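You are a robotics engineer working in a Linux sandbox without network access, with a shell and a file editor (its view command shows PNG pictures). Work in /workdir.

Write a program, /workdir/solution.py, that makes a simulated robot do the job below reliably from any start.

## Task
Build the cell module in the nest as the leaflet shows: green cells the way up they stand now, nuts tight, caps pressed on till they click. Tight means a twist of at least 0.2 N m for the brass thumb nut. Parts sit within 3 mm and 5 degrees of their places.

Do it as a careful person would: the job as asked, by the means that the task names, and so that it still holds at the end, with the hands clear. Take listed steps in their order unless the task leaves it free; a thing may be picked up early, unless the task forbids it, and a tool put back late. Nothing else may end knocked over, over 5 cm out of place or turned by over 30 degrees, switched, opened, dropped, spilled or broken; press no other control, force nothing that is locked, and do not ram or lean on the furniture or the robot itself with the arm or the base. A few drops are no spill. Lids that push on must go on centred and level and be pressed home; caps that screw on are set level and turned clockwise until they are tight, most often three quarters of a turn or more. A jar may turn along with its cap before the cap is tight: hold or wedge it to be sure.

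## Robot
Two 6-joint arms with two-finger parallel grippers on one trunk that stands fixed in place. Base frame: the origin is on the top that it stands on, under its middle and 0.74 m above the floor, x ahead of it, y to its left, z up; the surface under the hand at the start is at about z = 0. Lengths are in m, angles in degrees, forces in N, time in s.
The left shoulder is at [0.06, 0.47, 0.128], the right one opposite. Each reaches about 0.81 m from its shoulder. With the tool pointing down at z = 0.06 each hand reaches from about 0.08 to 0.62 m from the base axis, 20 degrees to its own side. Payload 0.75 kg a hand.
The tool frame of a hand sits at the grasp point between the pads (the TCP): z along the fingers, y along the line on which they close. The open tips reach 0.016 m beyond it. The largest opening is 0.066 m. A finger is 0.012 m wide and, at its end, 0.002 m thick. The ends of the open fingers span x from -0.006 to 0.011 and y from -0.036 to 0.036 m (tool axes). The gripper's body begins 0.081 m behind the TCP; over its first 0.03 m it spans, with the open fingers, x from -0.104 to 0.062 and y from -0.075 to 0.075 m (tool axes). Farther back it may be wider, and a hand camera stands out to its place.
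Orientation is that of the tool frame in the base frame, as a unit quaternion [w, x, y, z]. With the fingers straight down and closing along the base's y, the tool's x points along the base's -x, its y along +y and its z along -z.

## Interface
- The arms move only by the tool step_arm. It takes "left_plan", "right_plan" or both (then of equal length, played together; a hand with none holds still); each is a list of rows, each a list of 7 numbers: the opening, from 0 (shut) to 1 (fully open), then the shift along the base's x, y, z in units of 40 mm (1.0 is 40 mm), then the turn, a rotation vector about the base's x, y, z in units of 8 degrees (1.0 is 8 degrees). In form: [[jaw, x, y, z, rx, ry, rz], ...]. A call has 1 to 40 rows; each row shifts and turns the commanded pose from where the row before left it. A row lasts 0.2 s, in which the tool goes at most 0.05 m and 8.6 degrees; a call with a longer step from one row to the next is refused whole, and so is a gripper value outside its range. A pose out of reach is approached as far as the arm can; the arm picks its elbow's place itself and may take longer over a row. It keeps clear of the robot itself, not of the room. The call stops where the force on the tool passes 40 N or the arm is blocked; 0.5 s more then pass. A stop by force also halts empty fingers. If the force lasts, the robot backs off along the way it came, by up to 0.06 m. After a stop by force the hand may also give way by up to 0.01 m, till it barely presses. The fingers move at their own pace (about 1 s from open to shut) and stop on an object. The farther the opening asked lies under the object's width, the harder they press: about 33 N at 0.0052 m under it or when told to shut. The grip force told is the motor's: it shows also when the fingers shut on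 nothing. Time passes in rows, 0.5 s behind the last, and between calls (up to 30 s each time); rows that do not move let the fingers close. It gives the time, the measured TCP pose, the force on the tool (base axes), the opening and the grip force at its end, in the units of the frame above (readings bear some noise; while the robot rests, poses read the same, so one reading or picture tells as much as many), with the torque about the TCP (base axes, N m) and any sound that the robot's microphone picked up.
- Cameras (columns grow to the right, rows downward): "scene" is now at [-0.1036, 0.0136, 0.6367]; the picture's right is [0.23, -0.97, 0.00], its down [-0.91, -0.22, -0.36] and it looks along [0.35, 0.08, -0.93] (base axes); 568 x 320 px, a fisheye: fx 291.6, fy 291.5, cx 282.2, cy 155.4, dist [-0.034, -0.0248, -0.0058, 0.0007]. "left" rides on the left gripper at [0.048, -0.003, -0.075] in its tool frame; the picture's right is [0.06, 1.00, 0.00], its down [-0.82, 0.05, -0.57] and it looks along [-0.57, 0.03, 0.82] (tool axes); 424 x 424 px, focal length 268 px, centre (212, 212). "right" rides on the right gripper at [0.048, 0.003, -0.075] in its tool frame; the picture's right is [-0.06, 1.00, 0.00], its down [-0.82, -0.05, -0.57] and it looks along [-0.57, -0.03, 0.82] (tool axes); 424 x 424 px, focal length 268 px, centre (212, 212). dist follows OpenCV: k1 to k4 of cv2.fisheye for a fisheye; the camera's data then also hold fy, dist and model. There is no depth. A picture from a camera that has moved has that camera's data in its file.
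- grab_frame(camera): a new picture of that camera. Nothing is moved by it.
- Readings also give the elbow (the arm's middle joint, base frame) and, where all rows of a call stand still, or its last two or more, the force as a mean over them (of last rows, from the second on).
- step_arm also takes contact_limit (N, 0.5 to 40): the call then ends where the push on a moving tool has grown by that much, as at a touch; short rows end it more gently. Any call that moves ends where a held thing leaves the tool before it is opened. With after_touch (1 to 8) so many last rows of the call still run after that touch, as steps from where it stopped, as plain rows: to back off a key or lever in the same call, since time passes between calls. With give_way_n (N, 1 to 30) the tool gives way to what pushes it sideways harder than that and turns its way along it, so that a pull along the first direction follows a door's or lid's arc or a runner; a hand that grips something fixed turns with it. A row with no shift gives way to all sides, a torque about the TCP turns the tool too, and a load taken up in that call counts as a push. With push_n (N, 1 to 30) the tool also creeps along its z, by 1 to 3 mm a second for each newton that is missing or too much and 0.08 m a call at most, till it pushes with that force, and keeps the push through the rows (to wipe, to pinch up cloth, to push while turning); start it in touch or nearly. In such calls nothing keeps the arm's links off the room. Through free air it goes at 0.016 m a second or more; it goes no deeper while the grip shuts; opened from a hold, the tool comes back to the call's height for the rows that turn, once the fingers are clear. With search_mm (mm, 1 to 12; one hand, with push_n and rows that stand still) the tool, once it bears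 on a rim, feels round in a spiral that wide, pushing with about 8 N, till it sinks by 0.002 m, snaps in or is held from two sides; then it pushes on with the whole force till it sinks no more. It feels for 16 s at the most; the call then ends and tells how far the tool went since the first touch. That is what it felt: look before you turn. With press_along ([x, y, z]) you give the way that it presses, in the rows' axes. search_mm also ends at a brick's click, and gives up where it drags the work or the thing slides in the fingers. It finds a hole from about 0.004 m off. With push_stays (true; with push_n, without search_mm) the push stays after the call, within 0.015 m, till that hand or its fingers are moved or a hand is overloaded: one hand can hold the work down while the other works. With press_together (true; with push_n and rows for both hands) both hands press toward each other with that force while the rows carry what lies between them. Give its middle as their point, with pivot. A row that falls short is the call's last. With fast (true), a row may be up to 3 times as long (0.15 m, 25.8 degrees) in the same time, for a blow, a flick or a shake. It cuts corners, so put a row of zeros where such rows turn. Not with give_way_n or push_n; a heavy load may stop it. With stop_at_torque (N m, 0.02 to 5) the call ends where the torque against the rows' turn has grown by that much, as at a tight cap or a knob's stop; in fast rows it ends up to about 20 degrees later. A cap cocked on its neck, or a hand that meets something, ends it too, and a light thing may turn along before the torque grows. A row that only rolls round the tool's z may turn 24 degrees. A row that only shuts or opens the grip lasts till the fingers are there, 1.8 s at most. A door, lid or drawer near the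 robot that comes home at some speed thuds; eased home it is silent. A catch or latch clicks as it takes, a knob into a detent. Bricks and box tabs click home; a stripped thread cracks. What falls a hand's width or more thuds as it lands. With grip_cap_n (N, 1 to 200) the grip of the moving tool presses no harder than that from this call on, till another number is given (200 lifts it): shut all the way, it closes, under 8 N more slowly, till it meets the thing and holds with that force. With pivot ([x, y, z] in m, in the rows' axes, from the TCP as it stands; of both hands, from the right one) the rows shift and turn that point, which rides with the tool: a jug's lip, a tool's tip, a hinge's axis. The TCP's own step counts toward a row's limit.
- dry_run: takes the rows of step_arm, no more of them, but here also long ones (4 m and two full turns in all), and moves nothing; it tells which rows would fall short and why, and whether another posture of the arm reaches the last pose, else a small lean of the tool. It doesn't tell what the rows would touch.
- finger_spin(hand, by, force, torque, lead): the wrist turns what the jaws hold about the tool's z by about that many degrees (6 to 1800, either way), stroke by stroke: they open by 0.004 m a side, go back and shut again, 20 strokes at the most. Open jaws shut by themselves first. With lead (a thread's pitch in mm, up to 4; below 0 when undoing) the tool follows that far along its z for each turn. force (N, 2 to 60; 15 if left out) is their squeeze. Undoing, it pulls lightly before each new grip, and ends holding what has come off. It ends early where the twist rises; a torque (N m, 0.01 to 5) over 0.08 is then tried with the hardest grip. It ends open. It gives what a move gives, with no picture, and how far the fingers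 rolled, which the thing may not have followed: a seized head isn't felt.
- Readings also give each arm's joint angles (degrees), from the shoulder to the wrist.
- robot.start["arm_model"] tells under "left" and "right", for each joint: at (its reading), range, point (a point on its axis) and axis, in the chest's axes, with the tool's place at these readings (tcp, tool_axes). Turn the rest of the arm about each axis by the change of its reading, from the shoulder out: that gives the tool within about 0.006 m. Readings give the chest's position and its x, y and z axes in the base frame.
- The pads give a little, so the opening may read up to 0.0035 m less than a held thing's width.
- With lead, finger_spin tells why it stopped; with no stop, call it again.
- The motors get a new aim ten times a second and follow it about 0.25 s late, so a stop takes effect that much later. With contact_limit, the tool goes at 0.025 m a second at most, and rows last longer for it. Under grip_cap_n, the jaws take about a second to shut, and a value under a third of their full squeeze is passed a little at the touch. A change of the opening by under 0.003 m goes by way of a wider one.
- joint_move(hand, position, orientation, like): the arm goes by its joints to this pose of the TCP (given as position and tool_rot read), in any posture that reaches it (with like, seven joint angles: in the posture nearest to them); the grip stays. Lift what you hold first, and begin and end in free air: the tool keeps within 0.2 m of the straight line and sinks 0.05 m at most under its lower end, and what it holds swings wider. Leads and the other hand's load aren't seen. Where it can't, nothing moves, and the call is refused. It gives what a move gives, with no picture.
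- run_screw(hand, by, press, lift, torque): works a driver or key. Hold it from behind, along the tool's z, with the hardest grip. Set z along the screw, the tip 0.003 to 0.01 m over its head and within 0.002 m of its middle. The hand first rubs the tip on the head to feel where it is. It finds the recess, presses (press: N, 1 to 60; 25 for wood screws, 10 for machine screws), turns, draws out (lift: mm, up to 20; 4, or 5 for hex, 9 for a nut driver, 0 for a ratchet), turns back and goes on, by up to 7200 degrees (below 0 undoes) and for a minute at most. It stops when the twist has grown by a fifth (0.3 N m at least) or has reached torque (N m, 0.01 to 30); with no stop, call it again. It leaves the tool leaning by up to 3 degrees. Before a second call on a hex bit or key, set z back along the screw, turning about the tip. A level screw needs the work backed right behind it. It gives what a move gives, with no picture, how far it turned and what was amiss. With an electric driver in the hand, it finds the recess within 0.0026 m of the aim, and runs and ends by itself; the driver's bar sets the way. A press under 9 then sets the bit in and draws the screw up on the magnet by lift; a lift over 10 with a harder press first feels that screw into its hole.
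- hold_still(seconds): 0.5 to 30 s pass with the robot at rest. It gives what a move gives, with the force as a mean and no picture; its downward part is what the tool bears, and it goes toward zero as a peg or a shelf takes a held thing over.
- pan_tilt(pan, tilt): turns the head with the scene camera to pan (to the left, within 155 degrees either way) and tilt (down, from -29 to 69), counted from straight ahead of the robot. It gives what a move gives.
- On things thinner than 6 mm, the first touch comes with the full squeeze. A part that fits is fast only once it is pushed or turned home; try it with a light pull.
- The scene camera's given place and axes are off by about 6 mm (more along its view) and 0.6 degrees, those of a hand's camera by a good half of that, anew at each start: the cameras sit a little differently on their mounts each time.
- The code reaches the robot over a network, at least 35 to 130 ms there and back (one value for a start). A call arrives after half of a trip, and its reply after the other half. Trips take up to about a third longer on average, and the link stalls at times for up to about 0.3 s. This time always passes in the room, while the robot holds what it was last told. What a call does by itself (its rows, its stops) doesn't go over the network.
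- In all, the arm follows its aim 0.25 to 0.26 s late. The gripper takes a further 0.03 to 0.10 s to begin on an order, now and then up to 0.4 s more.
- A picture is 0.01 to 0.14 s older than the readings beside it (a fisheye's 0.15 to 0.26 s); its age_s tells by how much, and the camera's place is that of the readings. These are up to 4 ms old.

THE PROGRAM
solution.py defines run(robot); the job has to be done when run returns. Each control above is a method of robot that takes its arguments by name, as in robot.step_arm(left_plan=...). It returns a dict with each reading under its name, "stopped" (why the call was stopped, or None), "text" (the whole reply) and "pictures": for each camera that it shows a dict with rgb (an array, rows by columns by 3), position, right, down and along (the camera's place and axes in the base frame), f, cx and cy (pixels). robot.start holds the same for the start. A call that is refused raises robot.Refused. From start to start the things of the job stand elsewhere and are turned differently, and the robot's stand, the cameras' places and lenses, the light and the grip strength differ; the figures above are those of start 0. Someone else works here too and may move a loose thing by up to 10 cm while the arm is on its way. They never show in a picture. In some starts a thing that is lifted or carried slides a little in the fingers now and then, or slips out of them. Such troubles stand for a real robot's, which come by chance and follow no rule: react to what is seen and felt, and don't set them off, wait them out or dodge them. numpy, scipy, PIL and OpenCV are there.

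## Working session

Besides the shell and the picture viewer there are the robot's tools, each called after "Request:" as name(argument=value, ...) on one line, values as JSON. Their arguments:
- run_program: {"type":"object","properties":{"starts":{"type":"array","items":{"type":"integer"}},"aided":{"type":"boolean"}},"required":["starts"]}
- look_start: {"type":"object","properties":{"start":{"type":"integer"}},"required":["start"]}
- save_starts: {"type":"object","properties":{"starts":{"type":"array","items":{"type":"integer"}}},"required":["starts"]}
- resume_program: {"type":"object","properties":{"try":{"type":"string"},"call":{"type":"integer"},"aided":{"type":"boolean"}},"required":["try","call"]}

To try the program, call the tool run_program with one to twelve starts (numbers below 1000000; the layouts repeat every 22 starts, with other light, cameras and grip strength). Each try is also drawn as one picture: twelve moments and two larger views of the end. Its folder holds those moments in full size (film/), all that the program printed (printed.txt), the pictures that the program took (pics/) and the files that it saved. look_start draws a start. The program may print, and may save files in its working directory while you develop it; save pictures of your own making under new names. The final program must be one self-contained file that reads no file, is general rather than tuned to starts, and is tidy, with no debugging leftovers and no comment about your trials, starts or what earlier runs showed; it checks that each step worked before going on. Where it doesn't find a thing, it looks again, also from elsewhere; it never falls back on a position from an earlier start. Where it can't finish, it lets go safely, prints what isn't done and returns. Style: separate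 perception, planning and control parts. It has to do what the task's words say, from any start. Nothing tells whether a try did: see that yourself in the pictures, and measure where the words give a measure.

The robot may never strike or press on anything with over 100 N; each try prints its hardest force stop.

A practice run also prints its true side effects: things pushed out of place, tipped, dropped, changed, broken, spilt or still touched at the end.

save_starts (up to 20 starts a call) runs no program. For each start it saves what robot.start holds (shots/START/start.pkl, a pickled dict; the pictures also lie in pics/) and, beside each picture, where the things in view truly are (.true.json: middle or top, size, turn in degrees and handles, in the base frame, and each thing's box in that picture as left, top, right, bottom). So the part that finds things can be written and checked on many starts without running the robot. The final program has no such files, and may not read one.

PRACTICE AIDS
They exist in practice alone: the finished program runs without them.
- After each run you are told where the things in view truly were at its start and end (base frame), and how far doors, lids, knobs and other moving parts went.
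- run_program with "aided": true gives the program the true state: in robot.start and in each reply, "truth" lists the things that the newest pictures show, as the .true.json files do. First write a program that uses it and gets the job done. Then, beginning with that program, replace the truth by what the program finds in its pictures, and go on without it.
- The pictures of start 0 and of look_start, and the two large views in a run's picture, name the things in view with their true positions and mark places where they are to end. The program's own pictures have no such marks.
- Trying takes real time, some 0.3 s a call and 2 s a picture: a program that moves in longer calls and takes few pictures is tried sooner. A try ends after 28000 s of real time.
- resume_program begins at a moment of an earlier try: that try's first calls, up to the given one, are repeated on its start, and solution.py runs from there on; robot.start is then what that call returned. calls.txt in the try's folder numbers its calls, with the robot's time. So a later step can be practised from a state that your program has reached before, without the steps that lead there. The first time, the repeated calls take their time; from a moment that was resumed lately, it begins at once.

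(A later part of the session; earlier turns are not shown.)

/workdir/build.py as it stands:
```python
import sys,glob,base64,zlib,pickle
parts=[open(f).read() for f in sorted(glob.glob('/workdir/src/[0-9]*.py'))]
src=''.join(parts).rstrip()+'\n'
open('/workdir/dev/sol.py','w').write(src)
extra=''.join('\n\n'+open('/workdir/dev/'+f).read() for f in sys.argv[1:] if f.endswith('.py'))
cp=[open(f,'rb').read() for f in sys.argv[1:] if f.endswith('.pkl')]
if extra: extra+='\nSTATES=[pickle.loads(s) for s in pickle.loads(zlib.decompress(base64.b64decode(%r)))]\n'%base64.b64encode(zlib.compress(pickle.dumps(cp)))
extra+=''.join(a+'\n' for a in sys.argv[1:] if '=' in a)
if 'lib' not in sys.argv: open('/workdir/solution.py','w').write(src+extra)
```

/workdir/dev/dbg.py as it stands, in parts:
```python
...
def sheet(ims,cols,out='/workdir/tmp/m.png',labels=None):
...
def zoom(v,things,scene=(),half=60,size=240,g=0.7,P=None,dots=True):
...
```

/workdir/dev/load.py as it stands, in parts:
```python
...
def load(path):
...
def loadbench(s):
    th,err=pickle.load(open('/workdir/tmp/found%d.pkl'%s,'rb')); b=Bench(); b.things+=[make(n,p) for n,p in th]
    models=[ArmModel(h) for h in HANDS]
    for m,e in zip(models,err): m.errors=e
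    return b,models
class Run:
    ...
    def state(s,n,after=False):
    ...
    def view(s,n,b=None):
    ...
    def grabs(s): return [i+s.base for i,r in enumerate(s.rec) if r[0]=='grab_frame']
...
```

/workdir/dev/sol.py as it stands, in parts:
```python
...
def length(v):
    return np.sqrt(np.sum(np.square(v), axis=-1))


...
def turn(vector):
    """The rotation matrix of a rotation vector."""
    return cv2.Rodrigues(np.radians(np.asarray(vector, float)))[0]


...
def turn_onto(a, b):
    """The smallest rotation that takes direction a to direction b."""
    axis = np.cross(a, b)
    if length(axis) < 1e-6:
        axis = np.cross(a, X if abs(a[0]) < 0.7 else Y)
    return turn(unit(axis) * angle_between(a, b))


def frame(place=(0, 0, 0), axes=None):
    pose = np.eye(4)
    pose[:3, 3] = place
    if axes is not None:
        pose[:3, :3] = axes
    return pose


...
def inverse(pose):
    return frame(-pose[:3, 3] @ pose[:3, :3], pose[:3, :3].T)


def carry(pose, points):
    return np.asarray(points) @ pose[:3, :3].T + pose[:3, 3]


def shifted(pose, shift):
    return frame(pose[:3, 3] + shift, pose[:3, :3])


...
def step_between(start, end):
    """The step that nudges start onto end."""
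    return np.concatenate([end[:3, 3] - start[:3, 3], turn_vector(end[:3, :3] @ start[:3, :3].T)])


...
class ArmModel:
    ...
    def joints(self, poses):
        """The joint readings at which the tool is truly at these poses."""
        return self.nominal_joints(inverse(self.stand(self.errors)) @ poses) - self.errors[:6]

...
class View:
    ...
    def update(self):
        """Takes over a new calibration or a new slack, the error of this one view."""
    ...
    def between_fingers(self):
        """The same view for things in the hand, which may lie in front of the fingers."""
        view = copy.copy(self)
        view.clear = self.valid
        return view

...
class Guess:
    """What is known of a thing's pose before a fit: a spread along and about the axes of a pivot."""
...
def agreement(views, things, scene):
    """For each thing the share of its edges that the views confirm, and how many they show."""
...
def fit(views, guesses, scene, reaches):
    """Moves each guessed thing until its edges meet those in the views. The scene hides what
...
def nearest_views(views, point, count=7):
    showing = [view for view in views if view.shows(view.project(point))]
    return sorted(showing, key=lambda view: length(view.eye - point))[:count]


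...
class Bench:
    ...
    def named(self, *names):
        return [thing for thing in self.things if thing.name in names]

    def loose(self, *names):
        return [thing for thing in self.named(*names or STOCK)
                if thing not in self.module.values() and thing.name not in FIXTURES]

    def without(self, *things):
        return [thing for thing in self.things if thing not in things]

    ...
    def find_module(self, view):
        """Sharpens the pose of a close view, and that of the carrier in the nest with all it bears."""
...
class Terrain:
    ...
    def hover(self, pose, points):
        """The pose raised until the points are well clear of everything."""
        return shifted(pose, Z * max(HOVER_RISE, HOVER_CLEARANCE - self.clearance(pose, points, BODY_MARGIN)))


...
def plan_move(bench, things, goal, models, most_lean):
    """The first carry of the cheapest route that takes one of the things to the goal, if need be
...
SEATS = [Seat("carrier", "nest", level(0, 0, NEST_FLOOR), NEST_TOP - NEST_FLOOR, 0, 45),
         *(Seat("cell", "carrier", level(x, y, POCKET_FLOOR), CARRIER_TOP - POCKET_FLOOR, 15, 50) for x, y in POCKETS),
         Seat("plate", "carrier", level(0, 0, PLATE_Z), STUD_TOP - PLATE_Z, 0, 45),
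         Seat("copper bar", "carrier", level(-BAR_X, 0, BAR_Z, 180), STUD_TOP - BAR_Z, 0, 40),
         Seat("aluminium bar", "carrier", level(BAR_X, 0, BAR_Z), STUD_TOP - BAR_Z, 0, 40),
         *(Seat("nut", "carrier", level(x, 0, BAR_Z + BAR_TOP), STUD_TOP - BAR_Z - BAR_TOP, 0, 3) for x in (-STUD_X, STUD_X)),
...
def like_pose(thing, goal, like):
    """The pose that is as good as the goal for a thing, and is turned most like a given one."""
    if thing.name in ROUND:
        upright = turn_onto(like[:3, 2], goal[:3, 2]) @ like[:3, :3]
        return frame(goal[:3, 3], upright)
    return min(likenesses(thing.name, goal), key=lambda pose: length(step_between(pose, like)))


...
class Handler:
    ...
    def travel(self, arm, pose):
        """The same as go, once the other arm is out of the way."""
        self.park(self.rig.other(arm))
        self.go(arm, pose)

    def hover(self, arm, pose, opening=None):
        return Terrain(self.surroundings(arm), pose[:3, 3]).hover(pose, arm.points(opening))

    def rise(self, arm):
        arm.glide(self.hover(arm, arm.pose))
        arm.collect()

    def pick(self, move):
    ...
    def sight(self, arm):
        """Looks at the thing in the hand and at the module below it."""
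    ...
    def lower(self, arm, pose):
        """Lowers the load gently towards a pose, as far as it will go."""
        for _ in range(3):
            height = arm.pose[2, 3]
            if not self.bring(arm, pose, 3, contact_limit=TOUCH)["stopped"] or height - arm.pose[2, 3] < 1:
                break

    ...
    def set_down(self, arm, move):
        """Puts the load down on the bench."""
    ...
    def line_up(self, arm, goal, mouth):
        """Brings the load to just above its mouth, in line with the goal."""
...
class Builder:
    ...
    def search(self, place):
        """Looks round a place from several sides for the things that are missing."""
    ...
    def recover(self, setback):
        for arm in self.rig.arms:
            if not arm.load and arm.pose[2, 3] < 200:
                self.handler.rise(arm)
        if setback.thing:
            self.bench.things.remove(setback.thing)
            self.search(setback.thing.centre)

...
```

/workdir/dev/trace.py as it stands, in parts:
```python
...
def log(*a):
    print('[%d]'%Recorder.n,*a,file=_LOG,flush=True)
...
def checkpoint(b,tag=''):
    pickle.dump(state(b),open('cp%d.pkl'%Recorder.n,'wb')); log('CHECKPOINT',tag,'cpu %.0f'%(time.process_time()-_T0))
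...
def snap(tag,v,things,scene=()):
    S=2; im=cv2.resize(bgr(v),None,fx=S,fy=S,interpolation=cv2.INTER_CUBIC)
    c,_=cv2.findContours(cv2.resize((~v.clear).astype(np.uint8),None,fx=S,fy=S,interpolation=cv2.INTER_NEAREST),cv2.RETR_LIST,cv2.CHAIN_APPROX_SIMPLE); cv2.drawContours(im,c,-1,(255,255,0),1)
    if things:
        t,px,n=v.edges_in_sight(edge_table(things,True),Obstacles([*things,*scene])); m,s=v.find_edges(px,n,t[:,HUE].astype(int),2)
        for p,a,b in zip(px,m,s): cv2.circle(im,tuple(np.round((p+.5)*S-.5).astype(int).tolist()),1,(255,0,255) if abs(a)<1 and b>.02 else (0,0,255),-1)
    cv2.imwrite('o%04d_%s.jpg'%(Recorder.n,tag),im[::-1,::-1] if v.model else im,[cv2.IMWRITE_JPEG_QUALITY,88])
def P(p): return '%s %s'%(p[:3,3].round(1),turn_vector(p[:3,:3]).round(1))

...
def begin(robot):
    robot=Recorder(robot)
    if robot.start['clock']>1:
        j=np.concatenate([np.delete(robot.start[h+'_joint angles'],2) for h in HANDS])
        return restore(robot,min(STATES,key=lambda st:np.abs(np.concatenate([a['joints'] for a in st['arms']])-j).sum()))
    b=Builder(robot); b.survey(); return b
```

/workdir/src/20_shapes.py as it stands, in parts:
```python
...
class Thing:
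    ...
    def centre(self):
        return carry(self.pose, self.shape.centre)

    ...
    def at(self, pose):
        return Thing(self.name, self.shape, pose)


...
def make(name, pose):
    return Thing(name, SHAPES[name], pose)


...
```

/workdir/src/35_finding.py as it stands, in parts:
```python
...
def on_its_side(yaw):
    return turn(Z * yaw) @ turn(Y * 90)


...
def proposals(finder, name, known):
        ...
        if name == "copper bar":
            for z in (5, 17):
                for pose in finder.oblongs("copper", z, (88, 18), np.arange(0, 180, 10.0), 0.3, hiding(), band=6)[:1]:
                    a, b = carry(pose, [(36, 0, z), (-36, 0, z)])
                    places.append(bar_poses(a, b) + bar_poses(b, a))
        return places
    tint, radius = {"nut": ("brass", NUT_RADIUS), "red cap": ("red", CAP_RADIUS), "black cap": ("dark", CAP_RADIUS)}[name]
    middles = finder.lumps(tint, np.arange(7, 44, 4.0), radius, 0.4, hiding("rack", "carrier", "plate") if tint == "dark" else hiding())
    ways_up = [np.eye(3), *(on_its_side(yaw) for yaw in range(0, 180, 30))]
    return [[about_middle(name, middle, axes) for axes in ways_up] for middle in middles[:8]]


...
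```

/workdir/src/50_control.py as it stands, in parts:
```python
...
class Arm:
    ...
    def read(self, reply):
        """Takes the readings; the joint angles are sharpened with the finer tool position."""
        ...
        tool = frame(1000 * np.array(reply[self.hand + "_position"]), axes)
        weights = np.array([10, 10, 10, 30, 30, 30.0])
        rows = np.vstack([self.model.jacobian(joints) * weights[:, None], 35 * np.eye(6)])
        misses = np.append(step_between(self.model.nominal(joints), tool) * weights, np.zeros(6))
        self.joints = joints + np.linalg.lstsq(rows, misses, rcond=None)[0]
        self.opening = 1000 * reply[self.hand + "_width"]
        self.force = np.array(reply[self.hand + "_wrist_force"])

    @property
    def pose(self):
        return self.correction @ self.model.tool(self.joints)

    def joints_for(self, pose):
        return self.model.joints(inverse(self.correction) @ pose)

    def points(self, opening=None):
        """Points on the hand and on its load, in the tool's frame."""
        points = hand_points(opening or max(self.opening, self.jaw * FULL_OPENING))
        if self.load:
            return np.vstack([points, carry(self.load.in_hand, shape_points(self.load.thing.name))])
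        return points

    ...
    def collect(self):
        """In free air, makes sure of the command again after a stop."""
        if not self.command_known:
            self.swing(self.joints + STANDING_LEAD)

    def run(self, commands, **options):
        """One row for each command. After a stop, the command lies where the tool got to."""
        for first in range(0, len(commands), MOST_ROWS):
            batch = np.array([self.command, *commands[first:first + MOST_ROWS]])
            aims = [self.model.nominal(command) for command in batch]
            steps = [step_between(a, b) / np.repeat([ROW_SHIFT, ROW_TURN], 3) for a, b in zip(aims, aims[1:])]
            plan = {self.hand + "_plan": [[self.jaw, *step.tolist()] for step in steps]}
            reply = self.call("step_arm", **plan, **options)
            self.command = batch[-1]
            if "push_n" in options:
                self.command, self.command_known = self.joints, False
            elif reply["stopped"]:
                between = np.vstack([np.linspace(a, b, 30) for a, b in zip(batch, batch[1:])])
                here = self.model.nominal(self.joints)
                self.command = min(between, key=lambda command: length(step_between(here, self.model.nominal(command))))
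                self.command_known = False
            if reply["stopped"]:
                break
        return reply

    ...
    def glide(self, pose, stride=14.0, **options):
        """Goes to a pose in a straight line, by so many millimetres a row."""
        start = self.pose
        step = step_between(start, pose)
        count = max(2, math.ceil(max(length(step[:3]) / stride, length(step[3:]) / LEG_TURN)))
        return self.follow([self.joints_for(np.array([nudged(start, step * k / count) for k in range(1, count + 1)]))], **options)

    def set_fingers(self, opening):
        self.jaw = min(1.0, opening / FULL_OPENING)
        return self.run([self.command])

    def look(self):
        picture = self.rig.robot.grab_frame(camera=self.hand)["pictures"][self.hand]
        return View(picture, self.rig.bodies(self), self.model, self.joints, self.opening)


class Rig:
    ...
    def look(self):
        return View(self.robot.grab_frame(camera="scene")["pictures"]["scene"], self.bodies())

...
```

```bash
cd /workdir && python - <<'E'
s=open('src/35_finding.py').read()
s=s.replace('''    ways_up = [np.eye(3), *(on_its_side(yaw) for yaw in range(0, 180, 30))]
''','''    ways_up = [turn(Z * yaw) @ turn(Y * tilt) for tilt, step in ((0, 360), (35, 60), (90, 30), (145, 60), (180, 360))
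               for yaw in range(0, 360, step)]
''')
open('src/35_finding.py','w').write(s)
s=open('src/50_control.py').read()
s=s.replace('''    def set_fingers(self''','''    def roll(self, angle, stride, **options):
        """Turns the hand clockwise, by so many degrees a row, with the last joint alone."""
        last = -self.model.side * angle * np.eye(6)[5]
        return self.run(np.linspace(self.command, self.command + last, math.ceil(abs(angle) / stride) + 1)[1:], **options)

    def set_fingers(self''')
s=s.replace('''    def run(self, commands''','''    @property
    def rolled(self):
        """How far the hand is turned clockwise from the middle of its range."""
        return -self.model.side * self.joints[5]

    def run(self, commands''')
open('src/50_control.py','w').write(s)
E
cat > dev/x_nut.py <<'E'
def nutlook(b,arm,thing,goal,tag):
    v=arm.look(); b.bench.find_module(v); arm.correction=v.tool@inverse(arm.model.tool(arm.joints)); w=v.between_fingers()
    sc=[v.fingers,*b.bench.without(thing)]
    ts=[thing.at(shifted(goal(),Z*h)) for h in (0,3,6,9,12)]; fit([w],[Guess(t,(1,1,5,1,1,1)) for t in ts],sc,(9,6,4,3,2,2)); a=agreement([w],ts,sc)[0]
    thing.pose=ts[a.argmax()].pose; log('  nut',tag,'%.2f'%a.max(),step_between(goal(),thing.pose),'tool',step_between(goal(),v.tool)[:3],'in hand',(inverse(v.tool)@thing.pose)[:3,3],'slack',v.slack[:3]); snap('nut',w,[thing],sc)
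def nut(b,k):
    seat=SEATS[k]; h=b.handler
    while 1:
        move=plan_move(b.bench,b.bench.loose(seat.name),seat.goal(b.bench),b.rig.models,seat.most_lean)
        arm=h.pick(move); thing=move.thing
        if move.final: break
        h.set_down(arm,move)
    goal=lambda: like_pose(thing,seat.goal(b.bench),move.end)
    h.travel(arm,h.hover(arm,shifted(goal(),Z*seat.mouth)@inverse(arm.load.in_hand))); h.sight(arm)
    h.line_up(arm,goal,seat.mouth)
    log('inhand',P(arm.load.in_hand))
    h.lower(arm,shifted(goal(),Z*3)); h.sight(arm)
    arm.load=None
    arm.set_fingers(36); nutlook(b,arm,thing,goal,'dropped')
    for i in range(14):
        arm.collect()
        arm.roll(-160-arm.rolled,22)
        nutlook(b,arm,thing,goal,'back')
        tool=frame(thing.pose[:3,3]+20*Z,turn_onto(arm.pose[:3,2],-Z)@arm.pose[:3,:3])
        for j in range(2):
            if length(step_between(arm.pose,tool)[:3]*(1,1,.5))>0.8: arm.glide(tool); log('   adj',step_between(tool,arm.pose))
        r=arm.set_fingers(0); log('  shut',arm.opening,arm.force,r[arm.hand+'_torque'])
        q=arm.rolled
        for j in range(2):
            r=arm.roll(157,8,stop_at_torque=0.3); log('  turned %.0f'%(arm.rolled-q),arm.opening,arm.force,r[arm.hand+'_torque'],step_between(tool,arm.pose)[:3])
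            if r['stopped']: break
        arm.set_fingers(36); nutlook(b,arm,thing,goal,'end')
        if r['stopped'] and arm.rolled-q<30: break
    h.rise(arm)
    thing.pose=goal(); b.bench.module[k]=thing
    arm.set_fingers(66); snap('after',arm.look(),[thing],b.bench.things)
def run(robot):
    b=begin(robot)
    for t in b.bench.named('nut'): b.bench.things.remove(t); b.search(t.centre)
    for k in range(len(b.bench.module),18):
        checkpoint(b,k)
        for i in range(3):
            try: nut(b,k); break
            except Setback as e: b.recover(e)
    checkpoint(b,k)
E
python build.py trace.py x_nut.py runs/019_start8/cp414.pkl
```

```text
(no output)
```

Request:
resume_program(try="019_start8", call=414)

```text
start 8: the program ran to its end; ended at 982 s after 210 calls; force stops 0; side effects: cm cell12 on the floor; picture: runs/021_start8/film.png
truly, at the start (base frame, m): black cell carrier middle [0.155, -0.309, 0.042], turned 160.0 degrees; green battery cell middle [0.453, 0.195, 0.033], turned -46.0 degrees; green battery cell middle [0.187, 0.146, 0.033], turned -180.0 degrees; green battery cell middle [0.499, 0.288, 0.033], turned -142.0 degrees; green battery cell middle [0.269, 0.146, 0.033], turned -158.0 degrees; green battery cell middle [0.118, 0.238, 0.033], turned -127.0 degrees; green battery cell middle [0.19, 0.233, 0.033], turned -43.0 degrees; green battery cell middle [0.182, -0.012, 0.033], turned 14.0 degrees; green battery cell middle [0.211, 0.387, 0.033], turned 166.0 degrees; green battery cell middle [0.199, 0.278, 0.033], turned 32.0 degrees; green battery cell middle [0.454, 0.155, 0.033], turned -99.0 degrees; green battery cell middle [0.333, 0.407, 0.033], turned -3.0 degrees; green battery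 cell middle [0.188, 0.336, 0.033], turned -31.0 degrees; black top plate middle [0.388, -0.364, 0.009], turned -92.0 degrees; aluminium busbar middle [0.283, -0.179, 0.011], turned 115.0 degrees; copper busbar middle [0.41, 0.001, 0.023], turned -174.0 degrees
truly, at the end (base frame, m): black cell carrier middle [0.275, 0.0, 0.054], turned -90.0 degrees; green battery cell middle [0.138, -0.135, 0.009], turned -119.0 degrees; green battery cell middle [0.288, 0.006, 0.049], turned -162.0 degrees; green battery cell middle [0.263, 0.017, 0.049], turned 172.0 degrees; green battery cell middle [0.263, 0.061, 0.049], turned 94.0 degrees; green battery cell middle [0.288, 0.028, 0.049], turned -110.0 degrees; green battery cell middle [0.287, -0.017, 0.049], turned -58.0 degrees; green battery cell middle [0.288, 0.05, 0.049], turned 29.0 degrees; green battery cell middle [0.263, -0.05, 0.049], turned 107.0 degrees; green battery cell middle [0.287, -0.061, 0.049], turned 4.0 degrees; green battery cell middle [0.263, -0.006, 0.049], turned -117.0 degrees; green battery cell middle [0.263, 0.039, 0.049], turned -49.0 degrees; green battery cell middle [-0.713, -0.394, -0.731], turned -76.0 degrees; black top plate middle [0.275, 0.0, 0.08], turned -90.0 degrees; aluminium busbar middle [0.275, -0.049, 0.092], turned -90.0 degrees; copper busbar middle [0.276, 0.049, 0.092], turned 90.0 degrees
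```

```bash
cd /workdir; d=$(ls -d runs/021*); echo $d; cut -c1-200 $d/log.txt | head -120; cat $d/printed.txt | tail
```

```text
runs/021_start8
[424]   found nut 0.81 [ 196.3 -219.     0.7] [-1.1 -0.9 -0. ]
[424]   missing []
[435]   found nut 0.77 [369.1 120.2   4.3] [-32.6  22.3  62.8]
[435]   missing []
[435] CHECKPOINT 16 cpu 2
[435] PLAN nut left cost 1.46 final [369.1 120.2   4.3] [-29.9 -29.  -88.2] lean 37 0 grip [ 0.  0. 20.] [  0. 180.   0.] open 40 40
[437]   confirm nut True 0.54 [ 0.09 -0.98  0.29 -0.15 -0.08  0.27]
[445]   sight 0.54 moved [-0.66 -0.13 -0.5   0.07 -4.53  0.03] slack [ 0.17 -0.56  1.38] off [-0.35 -0.33 56.16 -3.82 -2.03 -0.04]
[446]     bring [ 0.67 -0.32 27.66 -0.04 -0.19  0.24] [-4.8  8.9 -2.4]
[447]   sight 0.56 moved [-0.05  0.04 -0.31  0.05 -1.12  0.  ] slack [-0.2  -0.43  0.96] off [ 0.16 -0.37 27.55 -1.04 -0.68 -0.  ]
[448]     bring [-0.99  0.18 20.33 -0.01  0.08  0.01] [-7.4 11.9 -3.4]
[449]     bring [ 0.31 -0.95 18.07 -0.15 -0.01 -0.15] [ 0.1 -1.7  4.1]
[450]     bring [ 0.64 -0.82 17.63 -0.12 -0.07 -0.16] [ 0.6 -1.9  3.8]
[450] inhand [-1.9 -0.1 18.6] [ -0.  174.3   0.2]
[451]     bring [ 0.54 -0.68  7.2  -0.56 -0.38  0.05] [ 2.9 -3.7 15. ]
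[452]   sight 0.56 moved [-0.11  0.05 -0.6   0.04 -2.7   0.  ] slack [-0.18 -0.25  1.13] off [ 0.79 -0.63  7.97 -2.92 -1.73  0.08]
[454]   nut dropped 0.56 [ 0.12  0.51  9.74 -0.24 -0.17 -0.  ] tool [ 0.59 -0.05 20.73] in hand [-0.32 -0.18 11.01] slack [-0.57 -0.31  1.01]
[456]   nut back 0.49 [ 1.15 -0.26  7.92  0.09  0.12 -0.  ] tool [ 1.64  1.08 18.53] in hand [ 2.22  0.39 10.46] slack [-0.19  0.09 -0.  ]
[457]    adj [ 0.63 -0.63 -1.46 -0.03 -0.08  0.04]
[458]    adj [ 0.18  0.24 -1.36 -0.09 -0.09  0.08]
[459]   shut 25.2 [ 5.1 -9.7  0. ] [0.08, -0.07, -0.06]
[460]   turned 157 25.1 [ 2.3 -3.7  0.3] [-0.41, 0.03, 0.08] [-0.7   1.69 -1.57]
[461]   turned 314 25.1 [ 1.9 -3.7 -0.6] [-0.06, 0.13, 0.09] [-1.42  1.09 -1.48]
[463]   nut end 0.61 [-0.23  0.36  7.26 -0.35  0.13 -0.  ] tool [-0.32  0.37 26.91] in hand [ 0.07 -0.08 19.65] slack [-0.44 -0.45  0.45]
[465]   nut back 0.59 [-0.11  0.57  7.38 -0.46 -0.01 -0.  ] tool [-0.8   1.41 27.76] in hand [ 0.95 -0.67 20.38] slack [ 0.05 -0.05  0.87]
[466]    adj [ 1.48 -1.4   0.46 -0.56 -0.31  0.29]
[467]    adj [-0.6  -0.78 -0.34  0.07 -0.29 -0.43]
[468]   shut 26.1 [-1.5  2.8  2.2] [0.11, 0.07, -0.02]
[469]   turned 157 26.1 [-0.4  3.5  1.5] [-0.06, 0.11, 0.01] [ 0.49  0.39 -0.64]
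[470]   turned 314 26.1 [ 2.1 -3.2  4.2] [0.03, 0.2, 0.02] [ 1.27 -1.07 -1.13]
[472]   nut end 0.63 [ 0.08 -0.2   6.06 -0.09  0.04 -0.  ] tool [ 1.11 -1.07 25.92] in hand [-1.41 -0.01 19.85] slack [-0.5  -0.33  0.72]
[474]   nut back 0.57 [ 0.53  0.06  6.02 -0.22 -0.22 -0.  ] tool [ 0.34 -1.96 25.97] in hand [-1.99 -0.43 19.95] slack [ 0.   -0.11  0.95]
[475]    adj [-1.41  0.39 -2.26  0.43  0.14 -0.22]
[476]    adj [ 0.91 -0.98 -0.99 -0.22  0.07 -0.09]
[477]   shut 25.1 [-0.1 -3.1 -0.2] [-0.02, -0.1, 0.05]
[478]   turned 157 25.1 [-0.2 -0.7 -0.7] [0.05, 0.12, 0.04] [ 0.08  1.08 -0.73]
[479]   turned 314 25.1 [-1.1  1.6 -1.5] [0.0, 0.14, 0.07] [ 0.43 -0.48 -0.41]
[481]   nut end 0.60 [-0.17 -0.08  5.78 -0.33  0.2  -0.  ] tool [ 1.01 -0.65 25.57] in hand [-1.43  0.15 19.79] slack [-0.58 -0.3   0.64]
[483]   nut back 0.62 [ 0.06  0.28  5.5  -0.18 -0.17 -0.  ] tool [ 1.87 -0.98 26.92] in hand [-1.76  1.6  21.4 ] slack [ 0.03 -0.2   0.87]
[484]    adj [ 1.54  0.43 -0.48  0.11 -0.06  0.12]
[485]    adj [ 0.59  0.4  -1.7   0.04  0.12  0.22]
[486]   shut 25.9 [  7.2 -11.9   1.2] [0.22, 0.26, 0.0]
[487]   turned 157 25.9 [ 4.  -5.5 -0.4] [-0.09, -0.06, 0.04] [-0.71  0.62 -2.96]
[488]   turned 314 25.9 [ 3.6 -6.9  0. ] [0.0, -0.04, 0.02] [-1.13  0.72 -3.22]
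[490]   nut end 0.60 [-0.22  0.38  4.28 -0.36  0.15 -0.  ] tool [-1.77  0.72 21.61] in hand [ 1.48 -0.59 17.34] slack [-0.42 -0.35  0.24]
[492]   nut back 0.60 [-0.11  0.51  4.91 -0.51 -0.21 -0.  ] tool [-2.75  1.21 22.95] in hand [ 1.15 -2.54 18.03] slack [-0.09 -0.05  0.91]
[493]    adj [-1.6   1.4  -1.9   0.17  0.19 -0.82]
[494]    adj [-0.22  0.07 -0.52  0.01  0.09 -0.62]
[495]   shut 25.1 [-6.7 10.7  0.9] [-0.35, -0.12, 0.0]
[496]   turned 157 25.1 [-4.2  8.2  0.1] [-0.4, -0.01, 0.14] [ 0.6   0.06 -0.75]
[497]   turned 314 25.1 [-5.4  7.4  0.2] [-0.39, -0.21, 0.06] [ 1.09 -0.39 -1.24]
[499]   nut end 0.64 [ 0.48 -0.08  2.97 -0.33  0.28 -0.  ] tool [ 1.   -0.16 23.03] in hand [-0.45  0.33 20.06] slack [-0.29 -0.39  0.31]
[501]   nut back 0.66 [ 0.74 -0.17  4.13 -0.13 -0.03 -0.  ] tool [ 1.28 -0.45 24.44] in hand [-0.28  0.48 20.31] slack [-0.03 -0.45  1.78]
[502]   shut 25.8 [-0.3  2.   0.9] [0.1, 0.04, 0.01]
[503]   turned 156 25.8 [-6.2  9.1 -0.6] [-0.25, -0.18, 0.06] [-0.44  0.14 -0.2 ]
[504]   turned 313 25.8 [-3.1  4.7  0.1] [-0.33, -0.03, 0.06] [ 0.28 -0.17 -0.57]
[506]   nut end 0.61 [ 0.37  0.02  2.02 -0.31  0.18 -0.  ] tool [ 1.05 -0.27 22.01] in hand [-0.71  0.27 19.99] slack [-0.31 -0.3   0.41]
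[508]   nut back 0.66 [ 0.67 -0.32  3.63 -0.02 -0.08  0.  ] tool [ 0.96 -0.91 24.01] in hand [-0.55  0.15 20.39] slack [-0.04 -0.52  2.21]
[509]   shut 25.1 [ 1.7 -4.1  2.9] [0.32, 0.09, -0.07]
[510]   turned 156 25.1 [-5.5  8.7 -0.4] [-0.32, -0.16, 0.07] [-0.18  0.44  0.06]
[511]   turned 313 25.1 [-3.3  5.6  1. ] [-0.2, -0.22, 0.13] [ 0.83 -0.47 -0.16]
[513]   nut end 0.58 [ 0.49 -0.16  1.27 -0.24  0.16 -0.  ] tool [ 1.4  -0.46 21.65] in hand [-0.91  0.37 20.37] slack [-0.35 -0.31  0.35]
[515]   nut back 0.68 [ 0.99 -0.29  2.42 -0.   -0.16 -0.  ] tool [ 1.7  -0.17 23.07] in hand [ 0.14  0.74 20.65] slack [-0.11 -0.4   1.43]
[516]   shut 25.9 [-3.1  4.5  0. ] [-0.22, -0.02, 0.03]
[517]   >> step_arm stopped in row 7 (left hand): the torque grew by the amount asked; the comm
[517]   turned 42 25.5 [ 1.8 -2.1  0.1] [0.13, 0.05, -0.16] [-0.21 -0.1   0.58]
[519]   nut end 0.74 [ 0.44 -0.93  2.12  0.21  0.4   0.  ] tool [ 0.52 -0.61 22.01] in hand [ 0.34 -0.24 19.89] slack [-0.16 -0.54  0.64]
[522]   nut back 0.67 [ 0.77 -0.51  2.67 -0.   -0.07 -0.  ] tool [ 0.84 -0.68 23.13] in hand [-0.05 -0.02 20.46] slack [-0.07 -0.41  1.66]
[523]   shut 25.9 [ 0.5 -0.7  0.4] [0.01, -0.02, -0.02]
[524]   >> step_arm stopped in row 3 (left hand): the torque grew by the amount asked; the comm
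[524]   turned 16 25.3 [ 1.9 -2.2  0.1] [0.22, 0.13, -0.17] [-0.19 -0.61  0.53]
[526]   nut end 0.65 [ 0.32 -0.37  3.83  0.41  0.17 -0.  ] tool [ 0.41 -0.64 22.37] in hand [-0.23  0.04 18.54] slack [-0.52 -0.04  0.88]
[530] CHECKPOINT 17 cpu 8
[530] PLAN nut right cost 0.01 final [ 196.3 -219.     0.7] [ -1.6   0.4 105. ] lean 1 0 grip [ 0.  0. 20.] [  0. 180.   0.] open 40 40
[533]   confirm nut True 0.66 [-0.66  0.35 -0.69  1.13  0.91 -0.01]
[541]   sight 0.68 moved [ 1.36  0.26 -2.65 -0.07  0.01 -0.02] slack [-0.49  1.27  1.51] off [-3.3  -2.65 62.32 -0.13  0.64  0.19]
[542]     bring [ 1.3  -0.95 27.    0.   -0.12 -0.11] [0.5 1.  4.4]
[543]   sight 0.63 moved [-0.05  0.03  0.03 -0.08 -0.38 -0.  ] slack [-0.25  0.27  1.11] off [ 1.54 -1.5  26.65  0.47 -0.22 -0.05]
[544]     bring [ 1.21 -2.11 19.86 -0.31  0.22 -0.29] [-4.2 -7.2 -1.7]
[545]     bring [-0.2   0.61 19.41  0.05  0.04 -0.15] [1.1 2.4 4. ]
[545] inhand [ 2.1  0.3 17.7] [  0.  179.6  -0.2]
[546]     bring [-0.2  -0.    9.86  0.49 -0.45  0.3 ] [-1.1 -1.5 13.5]
[547]   sight 0.73 moved [ 0.33  0.04  0.   -0.03  0.31 -0.  ] slack [-0.09 -0.1   0.82] off [-0.23 -0.51  9.59  0.26 -0.3   0.4 ]
[549]   nut dropped 0.76 [-0.4  -0.55  9.43  0.22 -0.19  0.  ] tool [ 0.61  0.88 21.79] in hand [ 1.7   0.25 12.37] slack [-0.31 -0.07  0.95]
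[551]   nut back 0.68 [ 0.63  0.03  7.82 -0.51  0.47  0.  ] tool [ 1.16  1.56 18.65] in hand [-1.38  0.76 10.85] slack [-0.16  0.41  0.44]
[552]    adj [-0.98 -0.34 -1.23 -0.11 -0.23  0.25]
[553]    adj [ 0.26 -1.8  -0.9  -0.02  0.4  -0.12]
[554]   shut 25.5 [ -6.7 -10.    0.4] [0.26, -0.13, 0.01]
[555]   turned 157 25.5 [1.  1.9 1. ] [-0.24, -0.01, 0.06] [0.99 0.83 0.54]
[556]   turned 313 25.5 [3.4 7.3 5.6] [-0.31, 0.12, 0.06] [ 0.95 -0.29  0.03]
[558]   nut end 0.64 [ 1.16  0.73  7.54 -0.64  0.3   0.  ] tool [ 1.08  0.23 29.2 ] in hand [ 0.59  0.33 21.66] slack [-0.14  0.73  1.68]
[560]   nut back 0.68 [ 1.46  0.18  6.72 -0.12  0.44  0.  ] tool [ 2.41 -0.66 27.74] in hand [-0.08 -1.2  21.02] slack [0.02 0.3  0.17]
[561]    adj [ 1.46 -1.52 -1.32 -0.31 -0.08  0.09]
[562]    adj [ 0.35 -0.32 -0.54  0.03  0.    0.05]
[563]   shut 26.0 [ 1.9  2.  -0.2] [-0.12, 0.24, -0.01]
[564]   turned 157 26.0 [-2.  -2.4 -3.3] [0.03, -0.32, 0.07] [-0.78  0.44  0.31]
[565]   turned 314 26.0 [ 1.9  4.  -1.5] [0.09, 0.03, 0.01] [-0.89  0.38 -0.89]
[567]   nut end 0.65 [ 0.45  0.94  6.6  -0.27  0.23  0.  ] tool [ 0.2   0.77 26.99] in hand [ 0.15  0.26 20.39] slack [-0.1   0.39  1.33]
[569]   nut back 0.72 [ 0.7   0.41  6.06 -0.3   0.5   0.  ] tool [ 1.72  2.22 28.6 ] in hand [-2.19  0.84 22.52] slack [-0.16  0.49  0.15]
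[570]    adj [-1.13 -0.44 -0.41  0.08  0.    0.34]
[571]    adj [-1.06 -1.22 -0.46 -0.14  0.03  0.01]
[572]   shut 25.4 [-6.  -8.8 -0.8] [0.33, -0.09, 0.05]
[573]   turned 156 25.4 [3.5 6.5 1. ] [-0.19, 0.06, 0.07] [ 1.09  1.5  -0.49]
[574]   turned 313 25.3 [0.4 2.2 2.8] [0.09, 0.0, 0.06] [ 0.5  -1.75 -1.31]
[576]   nut end 0.67 [ 1.46  0.37  4.52 -0.49  0.32 -0.  ] tool [ 2.18 -1.72 24.31] in hand [ 2.25 -0.87 19.77] slack [-0.18  0.08 -0.17]
[578]   nut back 0.69 [ 1.3   0.28  5.   -0.12  0.66 -0.  ] tool [ 2.43 -1.44 24.34] in hand [ 0.33 -2.18 19.32] slack [-0.07  0.39  0.27]
[579]    adj [ 1.26 -0.93 -1.87 -0.24 -0.01  0.06]
[580]    adj [-0.38  0.22  0.54  0.1  -0.17  0.02]
[581]   shut 25.7 [2.4 5.8 0.3] [-0.05, -0.05, 0.06]
[582]   turned 156 25.7 [ 5.  10.  -0.5] [-0.32, -0.02, 0.06] [-0.8   0.32  1.35]
[583]   turned 314 25.7 [ 2.8  5.1 -0.2] [-0.15, -0.16, 0.07] [ 0.05 -0.24  1.23]
[585]   nut end 0.67 [ 0.68  0.5   5.39 -0.32  0.32 -0.  ] tool [ 0.56  0.41 27.31] in hand [-0.01  0.19 21.92] slack [-0.3   0.52  1.37]
[587]   nut back 0.66 [ 0.94 -0.    4.55 -0.08  0.42  0.  ] tool [ 0.12  0.85 27.3 ] in hand [ 0.03  1.27 22.75] slack [-0.2   0.44  0.45]
[588]    adj [ 1.29  0.01  0.89  0.09 -0.49  0.38]
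[589]    adj [ 0.35 -0.43  0.01  0.05 -0.25  0.06]
[590]   shut 25.3 [0.8 1.5 3.1] [0.05, -0.13, 0.06]
[591]   turned 156 25.3 [3.3 8.3 7.5] [-0.2, 0.18, 0.03] [ 0.23  0.35 -0.83]
[592]   turned 314 25.3 [4.4 7.9 6.8] [-0.08, 0.3, -0.01] [ 0.11 -0.78 -1.18]
[594]   nut end 0.65 [ 0.98 -0.06  3.77 -0.27  0.29  0.  ] tool [ 0.76 -0.86 23.39] in hand [ 0.79  0.29 19.63] slack [-0.21  0.32  0.51]
[596]   nut back 0.64 [ 1.12 -0.31  3.8  -0.02  0.6  -0.  ] tool [ 1.59 -3.19 22.39] in hand [ 1.6  -2.62 18.57] slack [-0.05  0.28  0.23]
```

```bash
cd /workdir && cut -c1-160 runs/021_start8/log.txt | tail -16; cd dev; cat > n3.py <<'E'
from load import *
ims=[];lab=[]
for run,lo,hi,p in (('017_start1',228,240,(308.8,387.2,9.7)),('017_start9',228,240,(423.3,147.1,9.1))):
    r=Run(run); b=r.state(hi,after=True)
    ax={'017_start1':[-80.6,61,80.8],'017_start9':[-38.5,84.6,38.2]}[run]
    t=make('cell',frame(p,turn(ax)))
    for n in r.grabs():
        if lo<n<hi: ims.append(zoom(r.view(n,b),[t],half=45,size=300,dots=False)); lab.append(run[4:]+' %d'%n)
for s in (2,4,7,10,17,18):
    rig,views,truth=load(s); b,models=loadbench(s)
    for a,m in zip(rig.arms,models): a.model.errors=m.errors
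    for v in views: v.update()
    for t in b.named('cell'):
        if t.tilt>20:
            vs=nearest_views([v for v in views if v.model],t.centre,2)
            for v in vs: ims.append(zoom(v,[t],half=45,size=300,dots=False)); lab.append('%d z%.0f t%.0f'%(s,t.centre[2],t.tilt))
sheet(ims,5,labels=lab)
E
python n3.py
```

```text
[603]   nut end 0.66 [ 0.2   0.88  4.42 -0.44  0.25 -0.  ] tool [ 0.01  1.21 25.2 ] in hand [-0.4   0.29 20.79] slack [-0.25  0.81  1.98]
[605]   nut back 0.67 [ 0.63 -0.03  2.68 -0.06  0.43 -0.  ] tool [ 1.44  2.04 26.45] in hand [-2.09  1.19 23.75] slack [-0.09  0.23  0.33]
[606]    adj [-0.31 -0.37 -1.5   0.14 -0.11  0.38]
[607]    adj [-0.84 -1.54 -1.34 -0.21 -0.   -0.04]
[608]   shut 25.7 [-3.9 -6.3 -0.1] [0.22, -0.08, 0.01]
[609]   turned 156 25.7 [-1.7 -2.9 -0.1] [0.17, -0.09, 0.04] [ 0.5   1.23 -1.54]
[610]   turned 313 25.7 [ 0.2 -1.3 -0.7] [0.05, -0.14, 0.21] [ 0.5   0.43 -2.13]
[612]   nut end 0.68 [ 1.06  0.69  1.33 -0.51  0.36 -0.  ] tool [ 0.87  0.41 20.17] in hand [ 0.36  0.21 18.84] slack [-0.27  0.06 -0.13]
[614]   nut back 0.57 [ 0.68  0.33  1.47  0.15  0.07 -0.  ] tool [ 1.52 -0.4  20.35] in hand [-0.07 -1.1  18.88] slack [-0.12  0.35  0.28]
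[615]    adj [ 0.99 -0.69 -2.37 -0.32 -0.11 -0.01]
[616]    adj [ 0.14 -1.51 -0.6  -0.35  0.02 -0.07]
[617]   shut 25.6 [ 3.   4.9 -0.2] [-0.03, 0.18, 0.0]
[618]   >> step_arm stopped in row 3 (right hand): the torque grew by the amount asked; the com
[618]   turned 7 25.6 [1.9 2.8 0.2] [-0.02, 0.1, -0.21] [-1.61 -0.36  1.05]
[620]   nut end 0.63 [ 0.11  0.22  1.8   0.09  0.27 -0.  ] tool [-1.12 -0.29 22.48] in hand [ 1.28  0.16 20.68] slack [-0.3   0.17  0.25]
[624] CHECKPOINT 17 cpu 13
```

View /workdir/tmp/m.png

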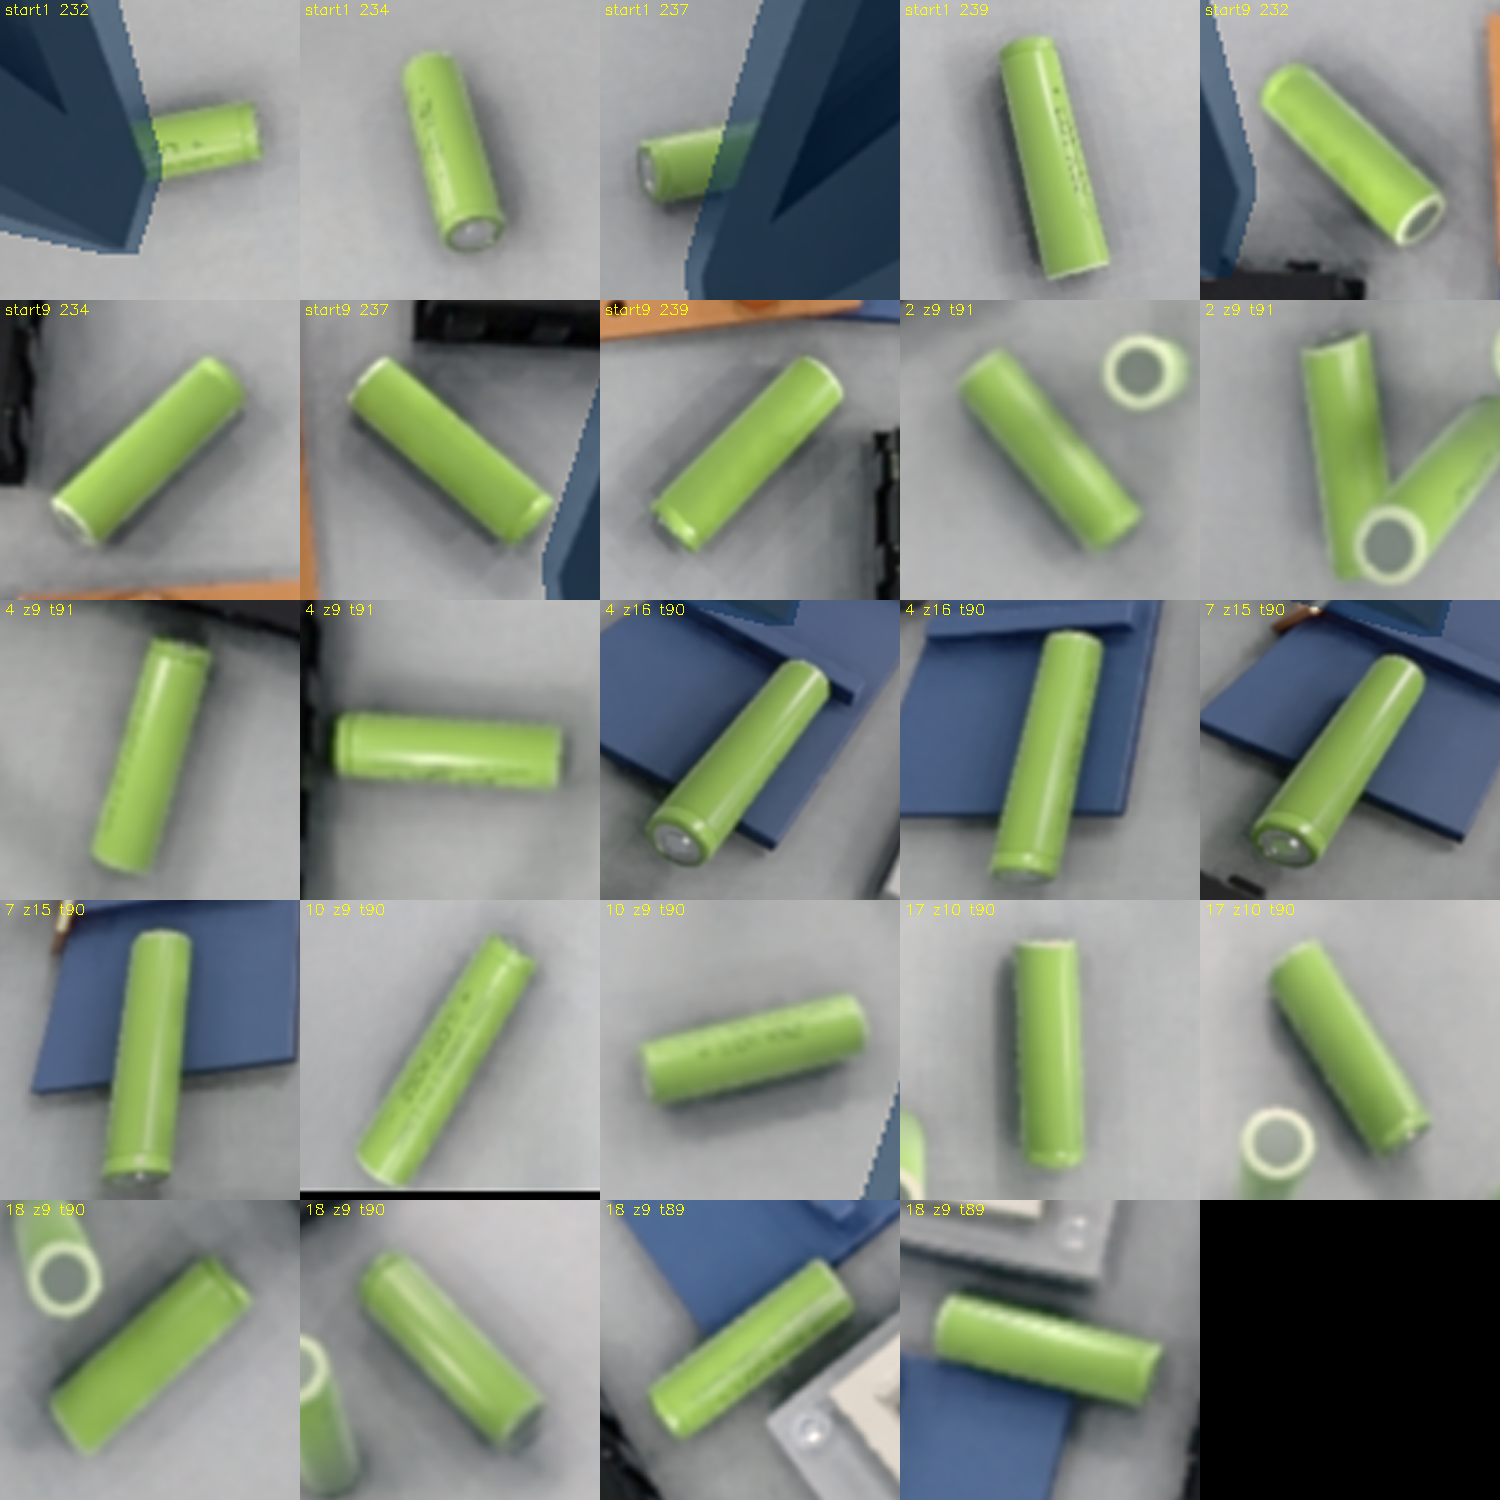

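```bash
cd /workdir/dev; cat > n4.py <<'E'
from load import *
ims=[];lab=[]
for s,name,k in ((14,'red cap',4),(9,'red cap',3),(0,'red cap',2),(4,'black cap',4),(6,'black cap',4),(15,'black cap',3),(0,'black cap',2),(3,'black cap',2)):
    rig,views,truth=load(s); b,models=loadbench(s)
    for a,m in zip(rig.arms,models): a.model.errors=m.errors
    for v in views: v.update()
    for t in b.named(name):
        for v in nearest_views([v for v in views if v.model],t.centre,k): ims.append(zoom(v,[t],half=20,size=190,dots=False,g=0.5 if 'bl' in name else .8)); lab.append('%d z%.0f t%.0f'%(s,t.centre[2],t.tilt))
r=Run('020_start8'); b=r.state(467)
for n,name in ((469,'black cap'),(495,'red cap')):
    ims.append(zoom(r.view(n,b),b.bench.named(name),half=20,size=190,dots=False,g=.5)); lab.append(n)
for n in (479,486,493,505,511,520):
    v=r.view(n,b); P=carry(v.tool,(2.5,0,14)) if n not in (493,520) else SEATS[18+(n>500)].goal(b.bench)[:3,3]+10*Z
    ims.append(zoom(v.between_fingers(),[],P=P,half=20,size=190,dots=False,g=.5)); lab.append(n)
sheet(ims,8,labels=lab)
E
python n4.py
```

```text
(no output)
```

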